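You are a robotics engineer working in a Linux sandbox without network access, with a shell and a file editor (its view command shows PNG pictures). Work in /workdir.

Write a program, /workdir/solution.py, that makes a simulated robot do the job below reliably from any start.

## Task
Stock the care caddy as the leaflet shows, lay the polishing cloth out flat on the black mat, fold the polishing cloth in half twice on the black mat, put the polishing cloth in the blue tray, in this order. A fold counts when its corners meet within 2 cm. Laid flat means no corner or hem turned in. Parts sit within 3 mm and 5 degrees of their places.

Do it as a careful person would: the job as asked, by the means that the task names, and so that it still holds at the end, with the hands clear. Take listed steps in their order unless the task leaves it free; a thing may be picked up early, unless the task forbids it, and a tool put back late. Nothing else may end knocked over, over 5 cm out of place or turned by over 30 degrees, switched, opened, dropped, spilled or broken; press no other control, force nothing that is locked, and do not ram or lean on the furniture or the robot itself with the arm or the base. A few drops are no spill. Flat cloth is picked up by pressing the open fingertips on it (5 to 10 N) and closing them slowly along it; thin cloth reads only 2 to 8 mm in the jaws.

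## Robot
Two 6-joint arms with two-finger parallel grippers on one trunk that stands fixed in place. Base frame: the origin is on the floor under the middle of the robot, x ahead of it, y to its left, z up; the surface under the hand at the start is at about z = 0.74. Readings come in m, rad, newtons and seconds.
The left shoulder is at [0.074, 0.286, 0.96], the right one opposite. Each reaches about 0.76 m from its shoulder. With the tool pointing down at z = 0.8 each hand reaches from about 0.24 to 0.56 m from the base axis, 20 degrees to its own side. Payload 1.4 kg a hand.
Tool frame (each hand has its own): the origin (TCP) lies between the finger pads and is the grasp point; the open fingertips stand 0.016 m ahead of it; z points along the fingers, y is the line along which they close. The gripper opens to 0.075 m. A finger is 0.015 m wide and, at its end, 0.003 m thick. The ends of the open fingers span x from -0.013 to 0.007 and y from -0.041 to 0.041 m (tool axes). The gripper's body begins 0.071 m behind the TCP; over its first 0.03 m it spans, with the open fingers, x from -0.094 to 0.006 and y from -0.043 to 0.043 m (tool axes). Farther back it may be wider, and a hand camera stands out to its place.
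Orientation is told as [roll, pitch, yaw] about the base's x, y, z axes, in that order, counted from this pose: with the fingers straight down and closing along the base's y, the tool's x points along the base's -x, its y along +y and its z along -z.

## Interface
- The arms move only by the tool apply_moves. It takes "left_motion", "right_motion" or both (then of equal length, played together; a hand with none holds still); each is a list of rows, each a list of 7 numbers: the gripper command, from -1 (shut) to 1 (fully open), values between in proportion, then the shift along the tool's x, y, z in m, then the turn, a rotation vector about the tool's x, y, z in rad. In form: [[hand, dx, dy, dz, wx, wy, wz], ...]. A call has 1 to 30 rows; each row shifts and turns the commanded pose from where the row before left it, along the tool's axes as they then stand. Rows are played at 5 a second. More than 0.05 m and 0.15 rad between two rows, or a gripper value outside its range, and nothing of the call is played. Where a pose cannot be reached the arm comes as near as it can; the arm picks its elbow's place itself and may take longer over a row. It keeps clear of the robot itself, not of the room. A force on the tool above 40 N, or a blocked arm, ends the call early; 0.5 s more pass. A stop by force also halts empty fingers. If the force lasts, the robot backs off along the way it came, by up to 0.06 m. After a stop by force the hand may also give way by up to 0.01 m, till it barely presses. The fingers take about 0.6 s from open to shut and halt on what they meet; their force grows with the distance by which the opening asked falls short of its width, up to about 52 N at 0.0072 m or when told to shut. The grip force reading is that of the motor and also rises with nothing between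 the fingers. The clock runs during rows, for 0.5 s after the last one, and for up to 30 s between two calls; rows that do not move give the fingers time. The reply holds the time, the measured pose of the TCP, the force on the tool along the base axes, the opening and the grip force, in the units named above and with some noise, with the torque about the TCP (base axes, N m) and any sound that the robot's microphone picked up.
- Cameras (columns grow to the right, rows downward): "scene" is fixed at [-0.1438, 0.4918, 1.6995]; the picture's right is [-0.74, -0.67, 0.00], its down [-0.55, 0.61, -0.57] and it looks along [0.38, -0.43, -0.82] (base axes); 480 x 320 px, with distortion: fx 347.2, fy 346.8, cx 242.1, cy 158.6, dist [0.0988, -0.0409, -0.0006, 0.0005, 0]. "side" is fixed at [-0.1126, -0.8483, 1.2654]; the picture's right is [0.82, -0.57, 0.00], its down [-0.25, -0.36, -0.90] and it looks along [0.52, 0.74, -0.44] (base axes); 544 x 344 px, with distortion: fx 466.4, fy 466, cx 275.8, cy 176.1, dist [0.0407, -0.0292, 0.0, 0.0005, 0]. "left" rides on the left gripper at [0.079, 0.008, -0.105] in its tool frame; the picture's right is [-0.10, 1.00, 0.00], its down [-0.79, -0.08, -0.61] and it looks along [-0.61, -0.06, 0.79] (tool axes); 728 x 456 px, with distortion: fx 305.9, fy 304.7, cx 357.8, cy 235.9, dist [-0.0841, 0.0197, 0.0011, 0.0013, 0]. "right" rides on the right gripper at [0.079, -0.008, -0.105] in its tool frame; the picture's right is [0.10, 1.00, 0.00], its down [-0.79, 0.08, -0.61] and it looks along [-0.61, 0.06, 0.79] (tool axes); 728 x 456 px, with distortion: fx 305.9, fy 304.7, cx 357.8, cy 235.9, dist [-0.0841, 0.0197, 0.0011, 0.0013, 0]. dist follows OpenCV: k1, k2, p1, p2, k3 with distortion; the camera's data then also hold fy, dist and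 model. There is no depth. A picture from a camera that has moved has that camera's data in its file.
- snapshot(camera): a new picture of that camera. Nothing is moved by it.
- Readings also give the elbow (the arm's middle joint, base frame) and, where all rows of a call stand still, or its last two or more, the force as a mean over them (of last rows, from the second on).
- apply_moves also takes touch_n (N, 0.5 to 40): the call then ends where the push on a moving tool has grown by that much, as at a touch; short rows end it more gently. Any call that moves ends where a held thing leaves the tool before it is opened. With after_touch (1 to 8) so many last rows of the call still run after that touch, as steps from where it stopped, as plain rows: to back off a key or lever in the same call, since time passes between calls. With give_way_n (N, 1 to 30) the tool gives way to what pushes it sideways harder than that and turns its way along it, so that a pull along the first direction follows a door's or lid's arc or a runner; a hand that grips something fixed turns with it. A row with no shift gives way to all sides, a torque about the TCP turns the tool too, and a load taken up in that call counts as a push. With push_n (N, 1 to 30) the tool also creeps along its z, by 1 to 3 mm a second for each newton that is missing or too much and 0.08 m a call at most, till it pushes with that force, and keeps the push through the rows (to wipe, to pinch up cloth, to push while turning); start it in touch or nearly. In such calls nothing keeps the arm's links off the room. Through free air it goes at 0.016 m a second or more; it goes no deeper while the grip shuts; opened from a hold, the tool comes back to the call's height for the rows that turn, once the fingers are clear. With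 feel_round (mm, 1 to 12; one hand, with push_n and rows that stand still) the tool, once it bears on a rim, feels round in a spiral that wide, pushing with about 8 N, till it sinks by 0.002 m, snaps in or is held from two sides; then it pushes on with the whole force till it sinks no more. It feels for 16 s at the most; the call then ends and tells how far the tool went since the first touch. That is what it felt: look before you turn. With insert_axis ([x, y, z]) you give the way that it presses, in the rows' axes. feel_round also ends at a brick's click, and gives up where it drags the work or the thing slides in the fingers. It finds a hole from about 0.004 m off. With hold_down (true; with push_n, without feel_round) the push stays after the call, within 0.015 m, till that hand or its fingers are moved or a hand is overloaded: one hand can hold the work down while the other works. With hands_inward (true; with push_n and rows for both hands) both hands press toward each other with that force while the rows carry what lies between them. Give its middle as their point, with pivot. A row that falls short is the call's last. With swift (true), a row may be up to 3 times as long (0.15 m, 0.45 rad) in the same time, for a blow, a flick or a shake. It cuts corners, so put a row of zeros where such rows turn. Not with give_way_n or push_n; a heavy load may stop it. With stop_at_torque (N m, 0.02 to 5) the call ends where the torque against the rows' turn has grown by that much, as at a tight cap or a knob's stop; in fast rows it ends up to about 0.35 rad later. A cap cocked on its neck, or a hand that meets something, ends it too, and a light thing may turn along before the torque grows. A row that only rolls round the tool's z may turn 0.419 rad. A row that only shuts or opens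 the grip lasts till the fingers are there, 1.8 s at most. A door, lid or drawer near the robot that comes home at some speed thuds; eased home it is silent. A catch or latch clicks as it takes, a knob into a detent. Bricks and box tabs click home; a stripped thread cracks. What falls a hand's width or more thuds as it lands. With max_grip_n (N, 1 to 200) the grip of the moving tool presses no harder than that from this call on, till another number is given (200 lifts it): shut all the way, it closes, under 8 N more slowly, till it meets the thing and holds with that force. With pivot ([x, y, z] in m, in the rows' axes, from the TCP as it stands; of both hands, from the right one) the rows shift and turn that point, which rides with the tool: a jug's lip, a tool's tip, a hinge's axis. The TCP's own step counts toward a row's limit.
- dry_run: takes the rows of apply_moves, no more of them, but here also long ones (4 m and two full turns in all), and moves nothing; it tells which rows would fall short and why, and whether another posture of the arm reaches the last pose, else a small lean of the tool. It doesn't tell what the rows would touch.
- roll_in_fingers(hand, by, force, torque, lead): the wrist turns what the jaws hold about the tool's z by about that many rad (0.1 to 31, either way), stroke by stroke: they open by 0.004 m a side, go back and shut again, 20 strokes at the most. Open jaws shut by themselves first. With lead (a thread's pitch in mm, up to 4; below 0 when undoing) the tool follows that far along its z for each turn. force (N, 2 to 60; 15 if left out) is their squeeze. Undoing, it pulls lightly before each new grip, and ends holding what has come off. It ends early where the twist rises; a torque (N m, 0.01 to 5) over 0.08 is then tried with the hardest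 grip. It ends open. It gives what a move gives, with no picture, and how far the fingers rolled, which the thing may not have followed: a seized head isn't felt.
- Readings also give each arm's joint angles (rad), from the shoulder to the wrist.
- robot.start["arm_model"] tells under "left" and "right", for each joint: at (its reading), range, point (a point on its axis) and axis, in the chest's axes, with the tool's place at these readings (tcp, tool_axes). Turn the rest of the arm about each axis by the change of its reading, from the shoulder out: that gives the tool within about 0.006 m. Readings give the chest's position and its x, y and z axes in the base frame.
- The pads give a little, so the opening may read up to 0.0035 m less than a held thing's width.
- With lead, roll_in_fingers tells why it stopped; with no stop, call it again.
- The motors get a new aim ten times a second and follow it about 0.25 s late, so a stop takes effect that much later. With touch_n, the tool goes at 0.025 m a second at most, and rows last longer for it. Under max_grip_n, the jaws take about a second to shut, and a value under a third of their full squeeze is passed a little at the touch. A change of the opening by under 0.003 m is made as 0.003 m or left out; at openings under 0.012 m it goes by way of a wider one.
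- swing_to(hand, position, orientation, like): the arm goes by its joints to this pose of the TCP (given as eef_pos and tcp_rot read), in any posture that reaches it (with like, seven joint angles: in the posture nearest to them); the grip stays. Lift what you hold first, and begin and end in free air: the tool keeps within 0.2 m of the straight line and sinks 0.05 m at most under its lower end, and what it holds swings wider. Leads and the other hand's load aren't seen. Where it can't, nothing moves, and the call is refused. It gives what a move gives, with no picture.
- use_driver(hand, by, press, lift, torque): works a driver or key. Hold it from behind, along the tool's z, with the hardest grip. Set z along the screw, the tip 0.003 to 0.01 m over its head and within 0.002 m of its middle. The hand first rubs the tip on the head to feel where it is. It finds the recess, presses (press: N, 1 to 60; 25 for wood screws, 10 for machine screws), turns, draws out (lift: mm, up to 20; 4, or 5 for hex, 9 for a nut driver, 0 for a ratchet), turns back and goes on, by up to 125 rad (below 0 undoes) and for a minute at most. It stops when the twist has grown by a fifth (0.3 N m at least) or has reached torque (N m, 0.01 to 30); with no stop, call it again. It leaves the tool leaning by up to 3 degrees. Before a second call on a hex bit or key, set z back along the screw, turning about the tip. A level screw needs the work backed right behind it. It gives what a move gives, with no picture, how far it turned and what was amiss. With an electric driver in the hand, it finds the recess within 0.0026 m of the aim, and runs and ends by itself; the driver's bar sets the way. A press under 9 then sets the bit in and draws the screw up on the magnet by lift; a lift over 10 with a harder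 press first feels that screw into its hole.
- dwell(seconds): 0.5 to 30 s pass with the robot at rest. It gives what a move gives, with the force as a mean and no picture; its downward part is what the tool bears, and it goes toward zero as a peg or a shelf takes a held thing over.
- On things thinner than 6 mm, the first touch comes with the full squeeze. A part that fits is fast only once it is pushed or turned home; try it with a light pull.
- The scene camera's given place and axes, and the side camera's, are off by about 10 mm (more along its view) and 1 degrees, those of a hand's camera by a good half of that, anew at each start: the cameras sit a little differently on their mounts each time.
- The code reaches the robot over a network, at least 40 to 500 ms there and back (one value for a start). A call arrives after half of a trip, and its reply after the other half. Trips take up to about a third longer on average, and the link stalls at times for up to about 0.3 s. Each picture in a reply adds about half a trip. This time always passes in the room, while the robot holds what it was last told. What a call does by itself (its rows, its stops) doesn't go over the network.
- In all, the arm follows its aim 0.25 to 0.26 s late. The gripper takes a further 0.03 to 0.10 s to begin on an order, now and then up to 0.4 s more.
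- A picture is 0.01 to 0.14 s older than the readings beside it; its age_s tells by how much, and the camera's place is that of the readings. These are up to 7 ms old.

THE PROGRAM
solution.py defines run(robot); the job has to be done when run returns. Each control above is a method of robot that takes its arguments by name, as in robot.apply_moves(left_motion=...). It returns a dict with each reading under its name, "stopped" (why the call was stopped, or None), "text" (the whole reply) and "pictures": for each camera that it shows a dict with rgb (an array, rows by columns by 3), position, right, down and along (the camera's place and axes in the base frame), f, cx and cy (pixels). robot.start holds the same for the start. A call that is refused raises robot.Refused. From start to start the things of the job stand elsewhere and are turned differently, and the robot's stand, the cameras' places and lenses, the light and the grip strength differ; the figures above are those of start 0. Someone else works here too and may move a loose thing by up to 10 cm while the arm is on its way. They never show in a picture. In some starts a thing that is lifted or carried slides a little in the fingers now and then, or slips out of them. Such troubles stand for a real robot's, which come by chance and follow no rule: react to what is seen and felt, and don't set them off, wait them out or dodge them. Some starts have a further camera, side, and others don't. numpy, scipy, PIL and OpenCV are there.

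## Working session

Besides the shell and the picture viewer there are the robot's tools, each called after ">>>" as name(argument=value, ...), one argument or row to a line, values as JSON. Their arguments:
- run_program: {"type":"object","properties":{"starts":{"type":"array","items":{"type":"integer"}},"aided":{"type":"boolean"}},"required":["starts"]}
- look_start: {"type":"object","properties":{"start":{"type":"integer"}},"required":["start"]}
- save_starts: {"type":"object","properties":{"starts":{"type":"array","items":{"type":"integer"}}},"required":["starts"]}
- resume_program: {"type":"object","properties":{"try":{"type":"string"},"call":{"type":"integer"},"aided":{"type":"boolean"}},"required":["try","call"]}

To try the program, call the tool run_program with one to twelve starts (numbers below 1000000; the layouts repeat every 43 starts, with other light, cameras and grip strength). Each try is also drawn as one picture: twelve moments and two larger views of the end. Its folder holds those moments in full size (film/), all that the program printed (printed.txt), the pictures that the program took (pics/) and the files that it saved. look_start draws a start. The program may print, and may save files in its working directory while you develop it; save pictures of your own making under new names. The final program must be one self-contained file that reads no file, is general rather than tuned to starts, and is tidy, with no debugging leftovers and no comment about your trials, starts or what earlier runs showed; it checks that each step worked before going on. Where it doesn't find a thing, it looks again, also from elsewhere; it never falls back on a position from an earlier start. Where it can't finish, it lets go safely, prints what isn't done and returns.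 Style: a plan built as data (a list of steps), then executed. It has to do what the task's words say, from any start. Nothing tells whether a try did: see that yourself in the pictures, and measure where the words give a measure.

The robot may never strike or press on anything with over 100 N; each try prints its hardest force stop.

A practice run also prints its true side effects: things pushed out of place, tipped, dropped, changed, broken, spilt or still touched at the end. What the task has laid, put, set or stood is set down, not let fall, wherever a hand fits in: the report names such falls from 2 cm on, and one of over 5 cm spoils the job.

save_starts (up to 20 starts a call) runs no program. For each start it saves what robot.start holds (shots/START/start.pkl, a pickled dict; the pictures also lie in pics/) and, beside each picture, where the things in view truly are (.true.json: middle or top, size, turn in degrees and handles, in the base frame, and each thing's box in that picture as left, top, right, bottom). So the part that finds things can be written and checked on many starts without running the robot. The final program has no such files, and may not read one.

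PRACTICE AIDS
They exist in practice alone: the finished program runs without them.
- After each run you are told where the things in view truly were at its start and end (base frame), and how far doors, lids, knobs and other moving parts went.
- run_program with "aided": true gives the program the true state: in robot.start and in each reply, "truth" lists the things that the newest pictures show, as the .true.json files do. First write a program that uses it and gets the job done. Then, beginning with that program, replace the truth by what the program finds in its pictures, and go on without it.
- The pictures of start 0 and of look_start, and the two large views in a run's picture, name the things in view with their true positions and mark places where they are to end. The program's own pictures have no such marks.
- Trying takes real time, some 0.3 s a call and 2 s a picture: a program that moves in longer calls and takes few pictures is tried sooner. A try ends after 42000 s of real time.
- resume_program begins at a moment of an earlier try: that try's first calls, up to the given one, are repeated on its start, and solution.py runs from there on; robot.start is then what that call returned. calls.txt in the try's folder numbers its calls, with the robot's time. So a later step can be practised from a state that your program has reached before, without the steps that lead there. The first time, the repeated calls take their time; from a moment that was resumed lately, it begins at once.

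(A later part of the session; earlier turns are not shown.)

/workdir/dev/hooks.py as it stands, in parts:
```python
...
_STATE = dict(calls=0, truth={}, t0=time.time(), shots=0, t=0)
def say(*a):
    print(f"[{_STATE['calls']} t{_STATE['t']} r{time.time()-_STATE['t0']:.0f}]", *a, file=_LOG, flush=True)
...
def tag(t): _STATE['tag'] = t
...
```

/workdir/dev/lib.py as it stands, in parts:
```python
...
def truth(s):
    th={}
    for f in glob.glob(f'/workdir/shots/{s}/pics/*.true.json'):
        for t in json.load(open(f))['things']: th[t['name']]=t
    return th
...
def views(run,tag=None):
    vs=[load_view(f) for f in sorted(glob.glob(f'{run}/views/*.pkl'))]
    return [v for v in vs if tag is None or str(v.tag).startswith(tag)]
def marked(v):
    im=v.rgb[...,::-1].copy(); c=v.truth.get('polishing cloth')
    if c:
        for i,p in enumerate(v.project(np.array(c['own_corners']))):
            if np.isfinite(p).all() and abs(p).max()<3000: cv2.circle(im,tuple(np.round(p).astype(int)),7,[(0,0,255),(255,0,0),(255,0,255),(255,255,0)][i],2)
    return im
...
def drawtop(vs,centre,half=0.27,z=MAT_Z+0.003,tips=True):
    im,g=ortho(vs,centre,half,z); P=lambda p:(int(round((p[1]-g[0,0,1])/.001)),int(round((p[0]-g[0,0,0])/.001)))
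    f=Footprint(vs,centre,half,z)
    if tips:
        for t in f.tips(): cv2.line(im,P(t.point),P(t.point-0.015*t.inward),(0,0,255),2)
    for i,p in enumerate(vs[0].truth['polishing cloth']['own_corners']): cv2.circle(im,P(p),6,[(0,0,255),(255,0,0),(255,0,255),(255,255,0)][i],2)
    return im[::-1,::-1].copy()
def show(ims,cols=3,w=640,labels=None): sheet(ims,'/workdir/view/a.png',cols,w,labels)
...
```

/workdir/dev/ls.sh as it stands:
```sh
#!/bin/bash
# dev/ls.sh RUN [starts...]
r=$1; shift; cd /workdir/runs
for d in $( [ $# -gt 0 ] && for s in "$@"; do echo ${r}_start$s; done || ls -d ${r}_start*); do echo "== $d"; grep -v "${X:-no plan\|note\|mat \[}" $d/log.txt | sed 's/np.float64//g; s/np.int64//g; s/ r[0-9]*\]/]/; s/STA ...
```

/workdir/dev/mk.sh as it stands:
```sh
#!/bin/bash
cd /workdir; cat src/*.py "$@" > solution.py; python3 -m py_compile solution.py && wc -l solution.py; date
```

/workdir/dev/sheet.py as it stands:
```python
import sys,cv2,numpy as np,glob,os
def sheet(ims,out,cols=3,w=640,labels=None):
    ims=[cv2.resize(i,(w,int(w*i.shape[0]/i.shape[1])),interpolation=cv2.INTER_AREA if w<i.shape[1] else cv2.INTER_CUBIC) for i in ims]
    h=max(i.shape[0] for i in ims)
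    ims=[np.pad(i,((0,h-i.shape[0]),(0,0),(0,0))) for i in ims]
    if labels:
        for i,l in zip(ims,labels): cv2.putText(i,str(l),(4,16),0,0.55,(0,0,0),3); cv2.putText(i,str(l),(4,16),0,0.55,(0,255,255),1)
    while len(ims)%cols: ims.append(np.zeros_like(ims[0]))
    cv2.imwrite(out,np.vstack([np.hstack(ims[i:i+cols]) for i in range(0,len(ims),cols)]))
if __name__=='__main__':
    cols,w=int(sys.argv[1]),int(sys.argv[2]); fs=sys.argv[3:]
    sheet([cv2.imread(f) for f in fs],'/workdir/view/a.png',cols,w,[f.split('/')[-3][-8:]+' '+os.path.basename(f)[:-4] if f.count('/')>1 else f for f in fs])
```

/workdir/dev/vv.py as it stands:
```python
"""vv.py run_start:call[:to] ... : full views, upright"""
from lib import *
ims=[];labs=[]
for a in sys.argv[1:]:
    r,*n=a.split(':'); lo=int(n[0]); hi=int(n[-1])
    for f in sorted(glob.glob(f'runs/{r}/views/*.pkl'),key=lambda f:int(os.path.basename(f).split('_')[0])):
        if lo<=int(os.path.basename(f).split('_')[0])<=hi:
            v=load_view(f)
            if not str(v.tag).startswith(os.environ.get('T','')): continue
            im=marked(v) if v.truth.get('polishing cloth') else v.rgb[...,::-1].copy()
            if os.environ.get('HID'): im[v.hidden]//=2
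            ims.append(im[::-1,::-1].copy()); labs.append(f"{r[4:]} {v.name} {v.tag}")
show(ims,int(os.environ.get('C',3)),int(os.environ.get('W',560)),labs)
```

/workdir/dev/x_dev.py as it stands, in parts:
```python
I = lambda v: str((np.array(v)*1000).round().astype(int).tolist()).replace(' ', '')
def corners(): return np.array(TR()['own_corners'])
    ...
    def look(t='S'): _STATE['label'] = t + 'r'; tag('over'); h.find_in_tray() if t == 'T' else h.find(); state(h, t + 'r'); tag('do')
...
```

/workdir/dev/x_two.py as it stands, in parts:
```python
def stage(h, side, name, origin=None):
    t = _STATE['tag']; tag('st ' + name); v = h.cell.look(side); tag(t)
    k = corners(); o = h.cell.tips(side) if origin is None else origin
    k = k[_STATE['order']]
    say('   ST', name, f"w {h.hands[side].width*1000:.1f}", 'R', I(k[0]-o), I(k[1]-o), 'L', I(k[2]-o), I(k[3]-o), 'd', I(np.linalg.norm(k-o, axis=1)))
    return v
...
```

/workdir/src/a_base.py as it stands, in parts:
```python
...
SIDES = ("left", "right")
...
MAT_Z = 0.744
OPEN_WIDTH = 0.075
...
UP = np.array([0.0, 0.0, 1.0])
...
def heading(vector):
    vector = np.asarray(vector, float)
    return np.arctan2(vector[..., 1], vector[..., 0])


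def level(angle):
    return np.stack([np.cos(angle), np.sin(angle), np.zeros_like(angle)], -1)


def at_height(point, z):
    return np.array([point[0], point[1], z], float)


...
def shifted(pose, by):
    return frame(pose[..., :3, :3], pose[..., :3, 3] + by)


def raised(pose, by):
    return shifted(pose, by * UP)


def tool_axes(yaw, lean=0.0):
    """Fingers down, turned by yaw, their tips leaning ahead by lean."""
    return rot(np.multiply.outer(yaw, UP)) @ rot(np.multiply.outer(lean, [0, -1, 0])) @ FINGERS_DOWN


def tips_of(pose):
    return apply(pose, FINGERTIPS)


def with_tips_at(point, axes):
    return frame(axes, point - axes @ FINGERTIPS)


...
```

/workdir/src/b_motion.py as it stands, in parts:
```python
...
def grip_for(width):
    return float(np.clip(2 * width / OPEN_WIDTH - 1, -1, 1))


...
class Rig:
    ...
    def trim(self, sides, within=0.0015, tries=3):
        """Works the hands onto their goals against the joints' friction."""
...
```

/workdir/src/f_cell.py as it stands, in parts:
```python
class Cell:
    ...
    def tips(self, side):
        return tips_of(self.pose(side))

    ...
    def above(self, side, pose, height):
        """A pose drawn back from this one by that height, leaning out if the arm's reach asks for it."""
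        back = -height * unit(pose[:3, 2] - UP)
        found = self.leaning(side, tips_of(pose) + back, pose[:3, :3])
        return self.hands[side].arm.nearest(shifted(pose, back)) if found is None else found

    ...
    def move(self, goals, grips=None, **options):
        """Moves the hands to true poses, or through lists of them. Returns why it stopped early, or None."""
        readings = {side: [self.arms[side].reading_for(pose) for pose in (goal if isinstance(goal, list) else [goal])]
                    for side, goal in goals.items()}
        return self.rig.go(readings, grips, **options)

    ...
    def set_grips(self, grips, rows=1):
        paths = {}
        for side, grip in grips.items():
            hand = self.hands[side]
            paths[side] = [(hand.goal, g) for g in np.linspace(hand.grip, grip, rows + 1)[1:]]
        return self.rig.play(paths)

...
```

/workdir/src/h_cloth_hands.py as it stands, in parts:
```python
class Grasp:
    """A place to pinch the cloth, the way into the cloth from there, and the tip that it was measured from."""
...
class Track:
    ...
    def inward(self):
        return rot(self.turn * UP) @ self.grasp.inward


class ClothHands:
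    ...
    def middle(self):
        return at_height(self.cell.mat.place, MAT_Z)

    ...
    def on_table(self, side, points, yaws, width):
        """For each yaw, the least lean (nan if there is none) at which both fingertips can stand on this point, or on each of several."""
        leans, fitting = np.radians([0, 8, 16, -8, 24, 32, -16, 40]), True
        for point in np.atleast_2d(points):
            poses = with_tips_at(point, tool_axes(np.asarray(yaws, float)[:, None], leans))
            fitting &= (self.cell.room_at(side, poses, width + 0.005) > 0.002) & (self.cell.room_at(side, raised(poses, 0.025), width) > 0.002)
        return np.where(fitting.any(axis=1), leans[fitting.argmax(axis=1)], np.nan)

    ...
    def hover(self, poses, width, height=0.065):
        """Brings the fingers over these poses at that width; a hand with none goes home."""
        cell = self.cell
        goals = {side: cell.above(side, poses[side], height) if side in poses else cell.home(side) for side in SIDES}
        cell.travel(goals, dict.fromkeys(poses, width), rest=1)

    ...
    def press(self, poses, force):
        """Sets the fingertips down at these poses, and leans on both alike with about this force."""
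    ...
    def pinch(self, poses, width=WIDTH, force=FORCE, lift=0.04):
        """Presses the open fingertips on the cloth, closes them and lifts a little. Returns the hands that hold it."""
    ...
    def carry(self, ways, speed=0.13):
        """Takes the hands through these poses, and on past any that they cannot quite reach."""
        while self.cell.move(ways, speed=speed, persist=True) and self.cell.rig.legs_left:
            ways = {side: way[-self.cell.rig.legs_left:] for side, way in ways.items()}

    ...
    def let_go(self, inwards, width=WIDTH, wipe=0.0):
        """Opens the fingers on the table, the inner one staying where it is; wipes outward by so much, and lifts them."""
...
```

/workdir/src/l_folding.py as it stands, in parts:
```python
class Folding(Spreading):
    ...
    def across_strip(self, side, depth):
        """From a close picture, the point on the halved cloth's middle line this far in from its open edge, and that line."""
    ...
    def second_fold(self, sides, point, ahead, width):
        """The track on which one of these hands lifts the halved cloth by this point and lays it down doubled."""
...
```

>>> resume_program(
  try="055_start31",
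  call=168,
  aided=true,
)

```text
start 31: the program ran to its end; ended at 331 s after 40 calls; force stops 0; side effects: none; picture: runs/079_start31/film.png
truly, at the start (base frame, m): floor oil bottle middle [0.402, -0.193, 0.79], turned 108.0 degrees; beeswax jar middle [0.538, -0.387, 0.76], turned -135.0 degrees; felt buffer middle [0.457, -0.274, 0.764], turned -87.0 degrees; light stain pot middle [0.346, -0.372, 0.763], turned 152.0 degrees; dark stain pot middle [0.325, -0.162, 0.763], turned -75.0 degrees; polishing cloth middle [0.611, 0.411, 0.758], its own corners [[0.573, 0.403, 0.741], [0.624, 0.319, 0.741], [0.551, 0.38, 0.741], [0.675, 0.527, 0.744]], 23% lying open; black mat top [0.503, 0.08, 0.744], turned -90.0 degrees; tray top [0.447, 0.4, 0.744], turned -96.0 degrees; yellow lead middle [0.381, -0.56, 0.743]; yellow plug middle [0.48, -0.53, 0.747], turned -90.0 degrees; yellow plug middle [0.48, -0.59, 0.747], turned -90.0 degrees; blue tray middle [0.447, 0.4, 0.75], turned -96.0 degrees; red plug middle [0.48, -0.674, 0.747], turned -90.0 degrees; gypsum cube middle [0.573, -0.598, 0.775], turned -90.0 degrees; care caddy middle [0.573, -0.245, 0.753], turned -90.0 degrees; cement cube middle [0.573, -0.676, 0.775], turned -90.0 degrees
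truly, at the end (base frame, m): floor oil bottle middle [0.402, -0.193, 0.79], turned 108.0 degrees; beeswax jar middle [0.538, -0.387, 0.76], turned -135.0 degrees; felt buffer middle [0.457, -0.274, 0.764], turned -87.0 degrees; light stain pot middle [0.346, -0.372, 0.763], turned 152.0 degrees; dark stain pot middle [0.325, -0.162, 0.763], turned -75.0 degrees; polishing cloth middle [0.5, 0.112, 0.756], its own corners [[0.52, 0.123, 0.745], [0.465, 0.087, 0.746], [0.424, 0.085, 0.761], [0.505, 0.006, 0.749]], 27% lying open; black mat top [0.503, 0.08, 0.744], turned -90.0 degrees; tray top [0.447, 0.4, 0.744], turned -96.0 degrees; blue tray middle [0.447, 0.4, 0.75], turned -96.0 degrees; yellow lead middle [0.381, -0.56, 0.743]; yellow plug middle [0.48, -0.53, 0.747], turned -90.0 degrees; care caddy middle [0.573, -0.245, 0.753], turned -90.0 degrees; yellow plug middle [0.48, -0.59, 0.747], turned -90.0 degrees; gypsum cube middle [0.573, -0.598, 0.775], turned -90.0 degrees
```

```bash
cd /workdir && for r in 078 079; do N=170 dev/ls.sh $r | grep -v "strip\|END\|Fr op"; done; T=st C=6 W=330 ./py dev/vv.py 078_start10:0:999 079_start31:0:999
```

```text
== 078_start10
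[119]    ST pre w 4.8 R [-96,-136,-13] [-97,-136,-15] L [-91,142,3] [-97,146,-11] d [167,168,168,175]
[121]    ST drag w 4.8 R [-118,-116,-17] [-119,-115,-19] L [-114,122,-1] [-122,125,-16] d [166,166,167,175]
[125]    ST ridge w 49.8 R [-119,-115,5] [-120,-115,4] L [-115,123,23] [-123,126,7] d [165,166,170,176]
[138]    ST tent w 3.4 R [-53,-109,-21] [-54,-108,-22] L [-62,94,-6] [-69,96,-17] d [123,123,113,119]
[140]    ST hang w 3.4 R [-35,-10,-125] [-36,-6,-125] L [-41,50,-98] [-60,29,-102] d [130,130,118,122]
[145]    ST end w 45.0 R [9,-21,3] [7,-19,-1] L [-9,26,-2] [-6,12,0] d [22,20,28,14]
== 079_start31
[185]    ST pre w 3.1 R [-98,-121,-10] [-95,-119,-13] L [-83,154,-18] [-87,148,-18] d [157,153,176,172]
[187]    ST drag w 3.1 R [-125,-99,-7] [-122,-97,-12] L [-106,138,-16] [-110,131,-16] d [160,157,175,172]
[191]    ST ridge w 50.2 R [-129,-96,11] [-127,-94,5] L [-108,140,2] [-111,132,2] d [161,158,177,172]
[201]    ST tent w 8.2 R [-80,-70,-17] [-77,-69,-21] L [-46,134,-25] [-50,123,-25] d [107,105,144,135]
[203]    ST hang w 7.9 R [-41,-10,-110] [-1,-10,-137] L [35,100,-139] [-25,22,-134] d [118,137,175,138]
[208]    ST end w 44.6 R [-55,10,11] [26,-69,-1] L [41,48,-5] [-14,12,-4] d [56,74,63,18]
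```

View /workdir/view/a.png

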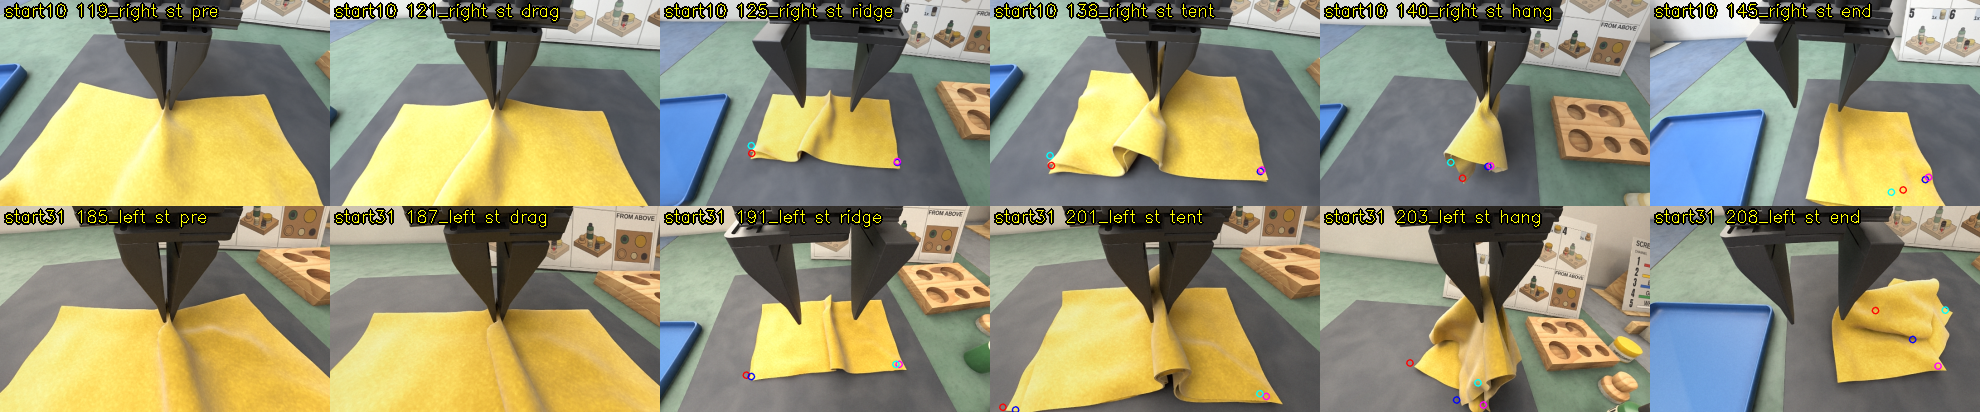

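```bash
cd /workdir && cat >> dev/x_two.py <<'EOF'
GLIDE = [(0.28, 0.155), (0.265, 0.13), (0.19, 0.108), (0.135, 0.085), (0.09, 0.05), (0.06, 0.025), (0.008, 0.016), (0, 0.008)]
def f5(h, s1=22, W1=55, F1=6.0, up1=20, drag=50, W2=32, stops=(80,), rise=4, e=0, stop=False, lay=GLIDE):
    cell, quad = h.cell, h.quad
    k = corners(); _STATE['order'] = np.lexsort((-k[:, 2], k[:, 1] > quad.middle[1]))
    h.SECOND_LAYING = lay
    track = h.second_fold(SIDES, at_height(quad.middle, MAT_Z), level(quad.yaw), 0.05)
    side = track.side
    lookout = shifted(track.poses[0], -0.045 * level(quad.yaw))
    h.hover({side: lookout}, OPEN_WIDTH, 0.12)
    first, ahead = h.across_strip(side, quad.size[0] - s1/1000)
    first = first + e/1000*np.cross(UP, ahead)
    lean = h.on_table(side, [first, first + drag/1000*ahead], [heading(ahead)], OPEN_WIDTH)[0]
    pose = with_tips_at(first, tool_axes(heading(ahead), lean))
    cell.move({side: cell.above(side, pose, 0.04)}, {side: grip_for(W1/1000)}, rest=1)
    h.press({side: pose}, F1); floor = cell.tips(side)[2] - MAT_Z; say('   floor', I(floor), 'lean', lean)
    press, h.press = h.press, lambda *a: None
    h.pinch({side: pose}, W1/1000, F1, up1/1000); del h.press
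    end = shifted(pose, drag/1000*ahead)
    cell.move({side: raised(end, up1/1000)}, speed=0.08, persist=True); stage(h, side, 'drag')
    for s in stops:
        cell.move({side: raised(end, floor + 0.008)}, speed=0.08, persist=True)
        cell.set_grips({side: grip_for(W2/1000)}, 3)
        end = shifted(pose, (drag + s1 - s)/1000*ahead)
        cell.move({side: [raised(end, floor + 0.008), raised(end, floor + rise/1000)]}, speed=0.08, rest=1); cell.rig.trim([side]); stage(h, side, 'walk'); say('   z', I(cell.tips(side)[2] - MAT_Z - floor), h.hands[side].force)
        cell.set_grips({side: -1.0}, 5); say('   w', I(h.hands[side].width))
    track = h.second_fold([side], tips_of(end), ahead, W2/1000)
    cell.move({side: cell.above(side, end, 0.03)}, speed=0.12, persist=True); stage(h, side, 'tent')
    if stop: return
    h.carry({side: track.poses[1:5]}); stage(h, side, 'hang')
    h.carry({side: track.poses[5:]})
    h.let_go({side: track.inward()}, wipe=0.025); stage(h, side, 'end', corners().mean(0))
EOF
cat >> dev/resume.txt <<'EOF'
080 055_start10 102 look('F');f5(h)
081 055_start31 168 look('F');f5(h,drag=40,e=7)
082 055_start10 102 look('F');f5(h,stops=(112,76))
EOF
dev/mk.sh dev/hooks.py dev/x_dev.py dev/x_two.py
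```

```text
2943 solution.py
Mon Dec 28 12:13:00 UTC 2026
```

>>> resume_program(
  try="055_start10",
  call=102,
  aided=true,
)

```text
start 10: the program ran to its end; ended at 205 s after 35 calls; force stops 0; side effects: none; picture: runs/080_start10/film.png
truly, at the start (base frame, m): floor oil bottle middle [0.415, -0.574, 0.79], turned 154.0 degrees; beeswax jar middle [0.33, -0.544, 0.76], turned 46.0 degrees; felt buffer middle [0.315, -0.364, 0.764], turned -82.0 degrees; light stain pot middle [0.391, -0.47, 0.763], turned 41.0 degrees; dark stain pot middle [0.294, -0.432, 0.763], turned -51.0 degrees; polishing cloth middle [0.607, 0.242, 0.761], its own corners [[0.564, 0.253, 0.741], [0.574, 0.16, 0.741], [0.548, 0.187, 0.785], [0.707, 0.316, 0.741]], 24% lying open; black mat top [0.453, -0.12, 0.744], turned -90.0 degrees; tray top [0.402, 0.21, 0.744], turned -79.0 degrees; blue tray middle [0.402, 0.21, 0.75], turned -79.0 degrees; yellow lead middle [0.331, -0.76, 0.743]; yellow plug middle [0.43, -0.73, 0.747], turned -90.0 degrees; care caddy middle [0.523, -0.445, 0.753], turned -90.0 degrees; yellow plug middle [0.43, -0.79, 0.747], turned -90.0 degrees
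truly, at the end (base frame, m): floor oil bottle middle [0.415, -0.574, 0.79], turned 154.0 degrees; beeswax jar middle [0.33, -0.544, 0.76], turned 46.0 degrees; felt buffer middle [0.315, -0.364, 0.764], turned -82.0 degrees; light stain pot middle [0.391, -0.47, 0.763], turned 41.0 degrees; dark stain pot middle [0.294, -0.432, 0.763], turned -51.0 degrees; polishing cloth middle [0.445, -0.067, 0.749], its own corners [[0.382, -0.132, 0.75], [0.413, -0.142, 0.745], [0.399, -0.156, 0.753], [0.395, -0.114, 0.745]], 28% lying open; black mat top [0.453, -0.12, 0.744], turned -90.0 degrees; tray top [0.402, 0.21, 0.744], turned -79.0 degrees; blue tray middle [0.402, 0.21, 0.75], turned -79.0 degrees; shipping label middle [0.423, 0.505, 0.815], turned -90.0 degrees; label feeder middle [0.449, 0.505, 0.777], turned -90.0 degrees
```

>>> resume_program(
  try="055_start31",
  call=168,
  aided=true,
)

```text
start 31: the program ran to its end; ended at 330 s after 35 calls; force stops 0; side effects: none; picture: runs/081_start31/film.png
truly, at the start (base frame, m): floor oil bottle middle [0.402, -0.193, 0.79], turned 108.0 degrees; beeswax jar middle [0.538, -0.387, 0.76], turned -135.0 degrees; felt buffer middle [0.457, -0.274, 0.764], turned -87.0 degrees; light stain pot middle [0.346, -0.372, 0.763], turned 152.0 degrees; dark stain pot middle [0.325, -0.162, 0.763], turned -75.0 degrees; polishing cloth middle [0.611, 0.411, 0.758], its own corners [[0.573, 0.403, 0.741], [0.624, 0.319, 0.741], [0.551, 0.38, 0.741], [0.675, 0.527, 0.744]], 23% lying open; black mat top [0.503, 0.08, 0.744], turned -90.0 degrees; tray top [0.447, 0.4, 0.744], turned -96.0 degrees; yellow lead middle [0.381, -0.56, 0.743]; yellow plug middle [0.48, -0.53, 0.747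], turned -90.0 degrees; yellow plug middle [0.48, -0.59, 0.747], turned -90.0 degrees; blue tray middle [0.447, 0.4, 0.75], turned -96.0 degrees; red plug middle [0.48, -0.674, 0.747], turned -90.0 degrees; gypsum cube middle [0.573, -0.598, 0.775], turned -90.0 degrees; care caddy middle [0.573, -0.245, 0.753], turned -90.0 degrees; cement cube middle [0.573, -0.676, 0.775], turned -90.0 degrees
truly, at the end (base frame, m): floor oil bottle middle [0.402, -0.193, 0.79], turned 108.0 degrees; beeswax jar middle [0.538, -0.387, 0.76], turned -135.0 degrees; felt buffer middle [0.457, -0.274, 0.764], turned -87.0 degrees; light stain pot middle [0.346, -0.372, 0.763], turned 152.0 degrees; dark stain pot middle [0.325, -0.162, 0.763], turned -75.0 degrees; polishing cloth middle [0.467, 0.131, 0.748], its own corners [[0.411, 0.056, 0.748], [0.403, 0.071, 0.745], [0.394, 0.065, 0.759], [0.404, 0.059, 0.757]], 27% lying open; black mat top [0.503, 0.08, 0.744], turned -90.0 degrees; tray top [0.447, 0.4, 0.744], turned -96.0 degrees; blue tray middle [0.447, 0.4, 0.75], turned -96.0 degrees; yellow lead middle [0.381, -0.56, 0.743]; yellow plug middle [0.48, -0.53, 0.747], turned -90.0 degrees; care caddy middle [0.573, -0.245, 0.753], turned -90.0 degrees; yellow plug middle [0.48, -0.59, 0.747], turned -90.0 degrees; gypsum cube middle [0.573, -0.598, 0.775], turned -90.0 degrees
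```

>>> resume_program(
  try="055_start10",
  call=102,
  aided=true,
)

```text
start 10: the program ran to its end; ended at 219 s after 44 calls; force stops 0; side effects: none; picture: runs/082_start10/film.png
truly, at the start (base frame, m): floor oil bottle middle [0.415, -0.574, 0.79], turned 154.0 degrees; beeswax jar middle [0.33, -0.544, 0.76], turned 46.0 degrees; felt buffer middle [0.315, -0.364, 0.764], turned -82.0 degrees; light stain pot middle [0.391, -0.47, 0.763], turned 41.0 degrees; dark stain pot middle [0.294, -0.432, 0.763], turned -51.0 degrees; polishing cloth middle [0.607, 0.242, 0.761], its own corners [[0.564, 0.253, 0.741], [0.574, 0.16, 0.741], [0.548, 0.187, 0.785], [0.707, 0.316, 0.741]], 24% lying open; black mat top [0.453, -0.12, 0.744], turned -90.0 degrees; tray top [0.402, 0.21, 0.744], turned -79.0 degrees; blue tray middle [0.402, 0.21, 0.75], turned -79.0 degrees; yellow lead middle [0.331, -0.76, 0.743]; yellow plug middle [0.43, -0.73, 0.747], turned -90.0 degrees; care caddy middle [0.523, -0.445, 0.753], turned -90.0 degrees; yellow plug middle [0.43, -0.79, 0.747], turned -90.0 degrees
truly, at the end (base frame, m): floor oil bottle middle [0.415, -0.574, 0.79], turned 154.0 degrees; beeswax jar middle [0.33, -0.544, 0.76], turned 46.0 degrees; felt buffer middle [0.315, -0.364, 0.764], turned -82.0 degrees; light stain pot middle [0.391, -0.47, 0.763], turned 41.0 degrees; dark stain pot middle [0.294, -0.432, 0.763], turned -51.0 degrees; polishing cloth middle [0.446, -0.069, 0.752], its own corners [[0.38, -0.127, 0.746], [0.398, -0.166, 0.745], [0.387, -0.149, 0.745], [0.414, -0.123, 0.745]], 28% lying open; black mat top [0.453, -0.12, 0.744], turned -90.0 degrees; tray top [0.402, 0.21, 0.744], turned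 -79.0 degrees; blue tray middle [0.402, 0.21, 0.75], turned -79.0 degrees; shipping label middle [0.423, 0.505, 0.815], turned -90.0 degrees; label feeder middle [0.449, 0.505, 0.777], turned -90.0 degrees
```

```bash
cd /workdir && for r in 080 081 082; do N=170 dev/ls.sh $r | grep -v "strip\|END\|Fr op"; done; T=st C=5 W=330 ./py dev/vv.py 080_start10:0:999 081_start31:0:999 082_start10:123:999
```

```text
== 080_start10
[115]    floor 3 lean 0.0
[119]    ST drag w 3.0 R [-141,-113,-18] [-142,-113,-19] L [-112,119,-2] [-118,122,-16] d [181,182,163,170]
[126]    ST walk w 31.6 R [-77,-125,1] [-77,-124,-1] L [-47,124,17] [-54,128,1] d [147,146,134,139]
[126]    z 2 [0.6 0.5 2.2]
[127]    w 8
[130]    ST tent w 7.9 R [-68,-123,-19] [-71,-123,-20] L [-47,121,-3] [-52,124,-16] d [142,143,130,136]
[132]    ST hang w 7.9 R [-42,-24,-142] [-30,4,-149] L [-24,36,-129] [-48,23,-127] d [150,152,136,138]
[137]    ST end w 44.9 R [2,-20,5] [16,-6,-3] L [-2,22,-3] [-15,4,2] d [21,17,22,16]
== 081_start31
[182]    floor 6 lean 0.2792526803190927
[186]    ST drag w 7.7 R [-130,-111,-9] [-125,-109,-12] L [-83,147,-18] [-89,143,-18] d [171,166,169,169]
[192]    ST walk w 32.4 R [-74,-122,0] [-70,-120,-3] L [-24,154,-8] [-29,149,-8] d [143,139,156,152]
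[192]    z 4 [-0.4  0.  -0.5]
[193]    w 4
[196]    ST tent w 4.1 R [-71,-119,-20] [-67,-116,-23] L [-35,144,-28] [-40,140,-28] d [140,136,151,148]
[198]    ST hang w 4.1 R [-44,-22,-143] [-31,-16,-149] L [-29,6,-152] [-37,7,-143] d [151,153,155,148]
[203]    ST end w 44.9 R [-9,2,7] [1,-4,5] L [8,-7,-4] [0,8,-7] d [11,6,11,11]
== 082_start10
[116]    floor 3 lean 0.0
[120]    ST drag w 6.7 R [-138,-118,-17] [-139,-118,-19] L [-108,122,-1] [-114,125,-15] d [183,184,163,170]
[127]    ST walk w 32.3 R [-45,-130,-1] [-46,-129,-2] L [-24,122,16] [-32,126,0] d [138,137,126,130]
[127]    z 3 [0.8 0.7 0.1]
[128]    w 8
[135]    ST walk w 32.4 R [-79,-130,1] [-81,-132,-1] L [-60,118,18] [-68,122,1] d [152,154,134,140]
[135]    z 2 [0.9 1.2 1.3]
[136]    w 8
[139]    ST tent w 3.3 R [-74,-110,-21] [-75,-121,-22] L [-59,102,-3] [-65,105,-18] d [134,144,118,125]
[141]    ST hang w 3.3 R [-44,-18,-128] [-38,8,-150] L [-47,27,-118] [-62,-2,-120] d [136,155,130,135]
[146]    ST end w 45.1 R [-8,-8,0] [3,-25,0] L [19,18,0] [-15,14,1] d [11,25,27,21]
```

View /workdir/view/a.png

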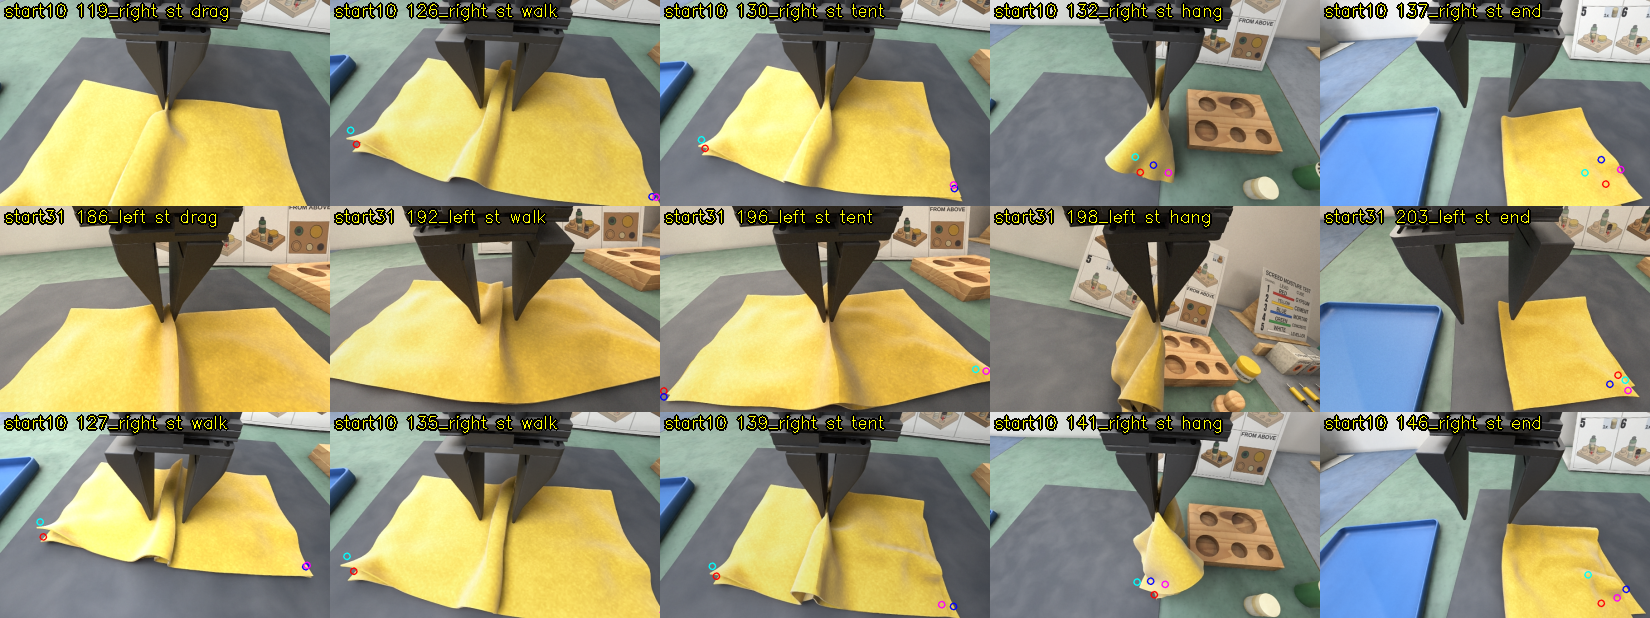

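```bash
cd /workdir && cat >> dev/x_two.py <<'EOF'
KITE = [(0.32, 0.21), (0.305, 0.18), (0.235, 0.15), (0.17, 0.11), (0.11, 0.06), (0.07, 0.028), (0.01, 0.018), (0, 0.008)]
def f6(h, s1=18, W1=50, F1=6.0, drag=40, e=0, lay=KITE, way=1, wipe=0.025):
    cell, quad = h.cell, h.quad
    k = corners(); _STATE['order'] = np.lexsort((-k[:, 2], k[:, 1] > quad.middle[1]))
    track = h.second_fold(SIDES, at_height(quad.middle, MAT_Z), level(quad.yaw), 0.05)
    side = track.side
    lookout = shifted(track.poses[0], -0.045 * level(quad.yaw))
    h.hover({side: lookout}, OPEN_WIDTH, 0.12)
    first, ahead = h.across_strip(side, quad.size[0] - s1/1000)
    first = first + e/1000*np.cross(UP, ahead)
    option = (0, heading(ahead), h.on_table(side, first, [heading(ahead)], OPEN_WIDTH)[0])
    end = np.array([min(h.middle[0], 0.43), h.middle[1] + way*0.125, MAT_Z])
    stations = [(first + d/1000*ahead + z*UP, 0.0) for d, z in ((drag, 0.03), (drag, 0.08), (drag/2, 0.14), (-20, 0.21))] + [(end + [0, -way*b, z], 1.0) for b, z in lay]
    track = h.track(side, Grasp(first, -way*np.cross(UP, ahead)), option, stations, -heading(ahead))
    cell.move({side: cell.above(side, track.poses[0], 0.04)}, {side: grip_for(W1/1000)}, rest=1)
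    h.pinch({side: track.poses[0]}, W1/1000, F1, 0.02)
    h.carry({side: track.poses[1:2]}); stage(h, side, 'drag')
    h.carry({side: track.poses[2:6]}); stage(h, side, 'hang')
    h.carry({side: track.poses[6:8]}); stage(h, side, 'glide')
    h.carry({side: track.poses[8:]}); stage(h, side, 'laid')
    h.let_go({side: track.inward()}, wipe=wipe); stage(h, side, 'end', corners().mean(0))
EOF
cat >> dev/resume.txt <<'EOF'
083 055_start10 102 look('F');f6(h);look('G')
084 055_start31 168 look('F');f6(h,drag=30,e=7);look('G')
085 055_start9 158 look('F');f6(h);look('G')
EOF
dev/mk.sh dev/hooks.py dev/x_dev.py dev/x_two.py
```

```text
2964 solution.py
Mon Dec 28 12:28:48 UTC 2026
```

>>> resume_program(
  try="055_start10",
  call=102,
  aided=true,
)

```text
start 10: the program ran to its end; ended at 199 s after 29 calls; force stops 0; side effects: none; picture: runs/083_start10/film.png
truly, at the start (base frame, m): floor oil bottle middle [0.415, -0.574, 0.79], turned 154.0 degrees; beeswax jar middle [0.33, -0.544, 0.76], turned 46.0 degrees; felt buffer middle [0.315, -0.364, 0.764], turned -82.0 degrees; light stain pot middle [0.391, -0.47, 0.763], turned 41.0 degrees; dark stain pot middle [0.294, -0.432, 0.763], turned -51.0 degrees; polishing cloth middle [0.607, 0.242, 0.761], its own corners [[0.564, 0.253, 0.741], [0.574, 0.16, 0.741], [0.548, 0.187, 0.785], [0.707, 0.316, 0.741]], 24% lying open; black mat top [0.453, -0.12, 0.744], turned -90.0 degrees; tray top [0.402, 0.21, 0.744], turned -79.0 degrees; blue tray middle [0.402, 0.21, 0.75], turned -79.0 degrees; yellow lead middle [0.331, -0.76, 0.743]; yellow plug middle [0.43, -0.73, 0.747], turned -90.0 degrees; care caddy middle [0.523, -0.445, 0.753], turned -90.0 degrees; yellow plug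 middle [0.43, -0.79, 0.747], turned -90.0 degrees
truly, at the end (base frame, m): floor oil bottle middle [0.415, -0.574, 0.79], turned 154.0 degrees; beeswax jar middle [0.33, -0.544, 0.76], turned 46.0 degrees; felt buffer middle [0.315, -0.364, 0.764], turned -82.0 degrees; light stain pot middle [0.391, -0.47, 0.763], turned 41.0 degrees; dark stain pot middle [0.294, -0.432, 0.763], turned -51.0 degrees; polishing cloth middle [0.419, -0.058, 0.755], its own corners [[0.395, -0.145, 0.746], [0.481, -0.134, 0.746], [0.455, -0.143, 0.746], [0.398, -0.078, 0.745]], 25% lying open; black mat top [0.453, -0.12, 0.744], turned -90.0 degrees; tray top [0.402, 0.21, 0.744], turned -79.0 degrees; blue tray middle [0.402, 0.21, 0.75], turned -79.0 degrees; care caddy middle [0.523, -0.445, 0.753], turned -90.0 degrees
```

>>> resume_program(
  try="055_start31",
  call=168,
  aided=true,
)

```text
start 31: the program ran to its end; ended at 317 s after 31 calls; force stops 0; side effects: none; picture: runs/084_start31/film.png
truly, at the start (base frame, m): floor oil bottle middle [0.402, -0.193, 0.79], turned 108.0 degrees; beeswax jar middle [0.538, -0.387, 0.76], turned -135.0 degrees; felt buffer middle [0.457, -0.274, 0.764], turned -87.0 degrees; light stain pot middle [0.346, -0.372, 0.763], turned 152.0 degrees; dark stain pot middle [0.325, -0.162, 0.763], turned -75.0 degrees; polishing cloth middle [0.611, 0.411, 0.758], its own corners [[0.573, 0.403, 0.741], [0.624, 0.319, 0.741], [0.551, 0.38, 0.741], [0.675, 0.527, 0.744]], 23% lying open; black mat top [0.503, 0.08, 0.744], turned -90.0 degrees; tray top [0.447, 0.4, 0.744], turned -96.0 degrees; yellow lead middle [0.381, -0.56, 0.743]; yellow plug middle [0.48, -0.53, 0.747], turned -90.0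 degrees; yellow plug middle [0.48, -0.59, 0.747], turned -90.0 degrees; blue tray middle [0.447, 0.4, 0.75], turned -96.0 degrees; red plug middle [0.48, -0.674, 0.747], turned -90.0 degrees; gypsum cube middle [0.573, -0.598, 0.775], turned -90.0 degrees; care caddy middle [0.573, -0.245, 0.753], turned -90.0 degrees; cement cube middle [0.573, -0.676, 0.775], turned -90.0 degrees
truly, at the end (base frame, m): floor oil bottle middle [0.402, -0.193, 0.79], turned 108.0 degrees; beeswax jar middle [0.538, -0.387, 0.76], turned -135.0 degrees; felt buffer middle [0.457, -0.274, 0.764], turned -87.0 degrees; light stain pot middle [0.346, -0.372, 0.763], turned 152.0 degrees; dark stain pot middle [0.325, -0.162, 0.763], turned -75.0 degrees; polishing cloth middle [0.414, 0.153, 0.749], its own corners [[0.418, 0.059, 0.748], [0.401, 0.071, 0.745], [0.373, 0.061, 0.758], [0.395, 0.055, 0.758]], 29% lying open; black mat top [0.503, 0.08, 0.744], turned -90.0 degrees; tray top [0.447, 0.4, 0.744], turned -96.0 degrees; blue tray middle [0.447, 0.4, 0.75], turned -96.0 degrees; care caddy middle [0.573, -0.245, 0.753], turned -90.0 degrees; leaflet middle [0.792, -0.157, 0.873], turned -99.0 degrees
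```

>>> resume_program(
  try="055_start9",
  call=158,
  aided=true,
)

```text
start 9: the program ran to its end; ended at 307 s after 31 calls; force stops 0; side effects: none; picture: runs/085_start9/film.png
truly, at the start (base frame, m): floor oil bottle middle [0.324, -0.547, 0.79], turned -156.0 degrees; beeswax jar middle [0.315, -0.471, 0.76], turned 107.0 degrees; felt buffer middle [0.333, -0.379, 0.764], turned -130.0 degrees; light stain pot middle [0.252, -0.58, 0.763], turned 94.0 degrees; dark stain pot middle [0.256, -0.387, 0.763], turned 142.0 degrees; polishing cloth middle [0.548, 0.21, 0.762], its own corners [[0.517, 0.223, 0.741], [0.555, 0.114, 0.741], [0.501, 0.158, 0.741], [0.605, 0.262, 0.741]], 19% lying open; black mat top [0.403, -0.12, 0.744], turned -90.0 degrees; tray top [0.329, 0.221, 0.744], turned -88.0 degrees; care caddy middle [0.473, -0.445, 0.753], turned -90.0 degrees; blue tray middle [0.329, 0.221, 0.75], turned -88.0 degrees
truly, at the end (base frame, m): floor oil bottle middle [0.324, -0.547, 0.79], turned -156.0 degrees; beeswax jar middle [0.315, -0.471, 0.76], turned 107.0 degrees; felt buffer middle [0.333, -0.379, 0.764], turned -130.0 degrees; light stain pot middle [0.252, -0.58, 0.763], turned 94.0 degrees; dark stain pot middle [0.256, -0.387, 0.763], turned 142.0 degrees; polishing cloth middle [0.375, -0.058, 0.753], its own corners [[0.349, -0.16, 0.745], [0.369, -0.126, 0.745], [0.393, -0.1, 0.745], [0.336, -0.155, 0.753]], 27% lying open; black mat top [0.403, -0.12, 0.744], turned -90.0 degrees; tray top [0.329, 0.221, 0.744], turned -88.0 degrees; blue tray middle [0.329, 0.221, 0.75], turned -88.0 degrees; care caddy middle [0.473, -0.445, 0.753], turned -90.0 degrees
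```

```bash
cd /workdir && for r in 083 084 085; do N=170 dev/ls.sh $r | grep -v "strip\|END\|Fr op"; done; cat > dev/st.py <<'EOF'
"""st.py run_start ... : stage views and the last top view, one row a run"""
from lib import *
ims=[];labs=[];C=0
for r in sys.argv[1:]:
    vs=sorted(views(f'runs/{r}',''),key=lambda v:int(v.name.split('_')[0])); n=len(ims)
    for v in vs:
        if str(v.tag).startswith('st') and v.tag[3:] not in os.environ.get('X','').split():
            ims.append(marked(v)[::-1,::-1][:,136:592].copy()); labs.append(f"{r[:3]} {v.tag}")
    g=[v for v in vs if str(v.tag).startswith('over')]; g=[v for v in g if v.tag==g[-1].tag][-2:]
    ims.append(drawtop(g,g[-1].truth['polishing cloth']['centre'],float(os.environ.get('H',0.13)),tips=False)); labs.append(r); C=max(C,len(ims)-n)
show(ims,int(os.environ.get('C',C)),int(os.environ.get('W',240)),labs)
EOF
./py dev/st.py 083_start10 084_start31 085_start9
```

```text
== 083_start10
[118]    ST drag w 3.0 R [-122,-120,-24] [-123,-120,-25] L [-104,123,-9] [-109,127,-22] d [173,174,161,169]
[120]    ST hang w 3.0 R [-29,-19,-158] [-27,-31,-164] L [-43,67,-141] [-39,49,-155] d [161,169,162,167]
[122]    ST glide w 3.0 R [-32,-34,-147] [-33,-46,-147] L [-41,67,-140] [-40,31,-147] d [154,158,160,155]
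[124]    ST laid w 3.2 R [15,-152,-12] [42,-147,-10] L [-34,-82,-12] [-44,-147,-12] d [153,153,89,153]
[128]    ST end w 45.1 R [23,-18,0] [49,-9,0] L [-34,47,-1] [-37,-20,0] d [29,50,58,42]
[131] Gr open 0.25 area 0.0191 sides [109,187,153,127] fill 0.772 dent 20 yaw 32 box [143,174] mat 1 MEET {10:86,20:60,21:27,30:67,31:100,32:86}
== 084_start31
[186]    ST drag w 3.1 R [-122,-112,-21] [-118,-110,-24] L [-68,150,-29] [-72,146,-29] d [167,163,167,165]
[188]    ST hang w 3.1 R [-23,0,-170] [-6,6,-177] L [14,32,-173] [-6,33,-169] d [171,177,176,172]
[190]    ST glide w 3.1 R [-47,-45,-149] [-26,-42,-147] L [-9,-30,-149] [-25,-13,-149] d [162,155,152,151]
[192]    ST laid w 3.1 R [-61,-156,4] [-39,-162,6] L [-17,-159,-5] [-33,-145,-8] d [168,167,160,149]
[196]    ST end w 44.6 R [-24,-1,6] [-2,-6,6] L [21,-3,-4] [4,9,-7] d [24,9,22,13]
[199] Gr open 0.29 area 0.0225 sides [158,140,147,161] fill 0.894 dent 9 yaw 31 box [158,159] mat 1 MEET {10:21,20:46,21:32,30:25,31:21,32:22}
== 085_start9
[176]    ST drag w 4.9 R [-125,-114,-18] [-123,-119,-32] L [-123,106,-24] [-121,108,-32] d [170,174,164,165]
[178]    ST hang w 4.9 R [-57,-17,-170] [-34,-8,-178] L [-26,27,-157] [-39,13,-161] d [180,181,161,166]
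[180]    ST glide w 4.9 R [-59,-76,-149] [-34,-66,-149] L [-10,13,-149] [-45,-34,-149] d [178,167,150,160]
[182]    ST laid w 5.1 R [-74,-162,-4] [-61,-167,-13] L [-15,-111,-13] [-40,-135,-13] d [178,178,113,142]
[186]    ST end w 45.1 R [-26,-20,6] [-13,-25,-2] L [31,35,-2] [7,9,-2] d [33,28,47,12]
[189] Gr open 0.27 area 0.0211 sides [144,159,136,145] fill 0.924 dent 5 yaw 24 box [144,159] mat 1 MEET {10:39,20:74,21:35,30:16,31:44,32:79}
```

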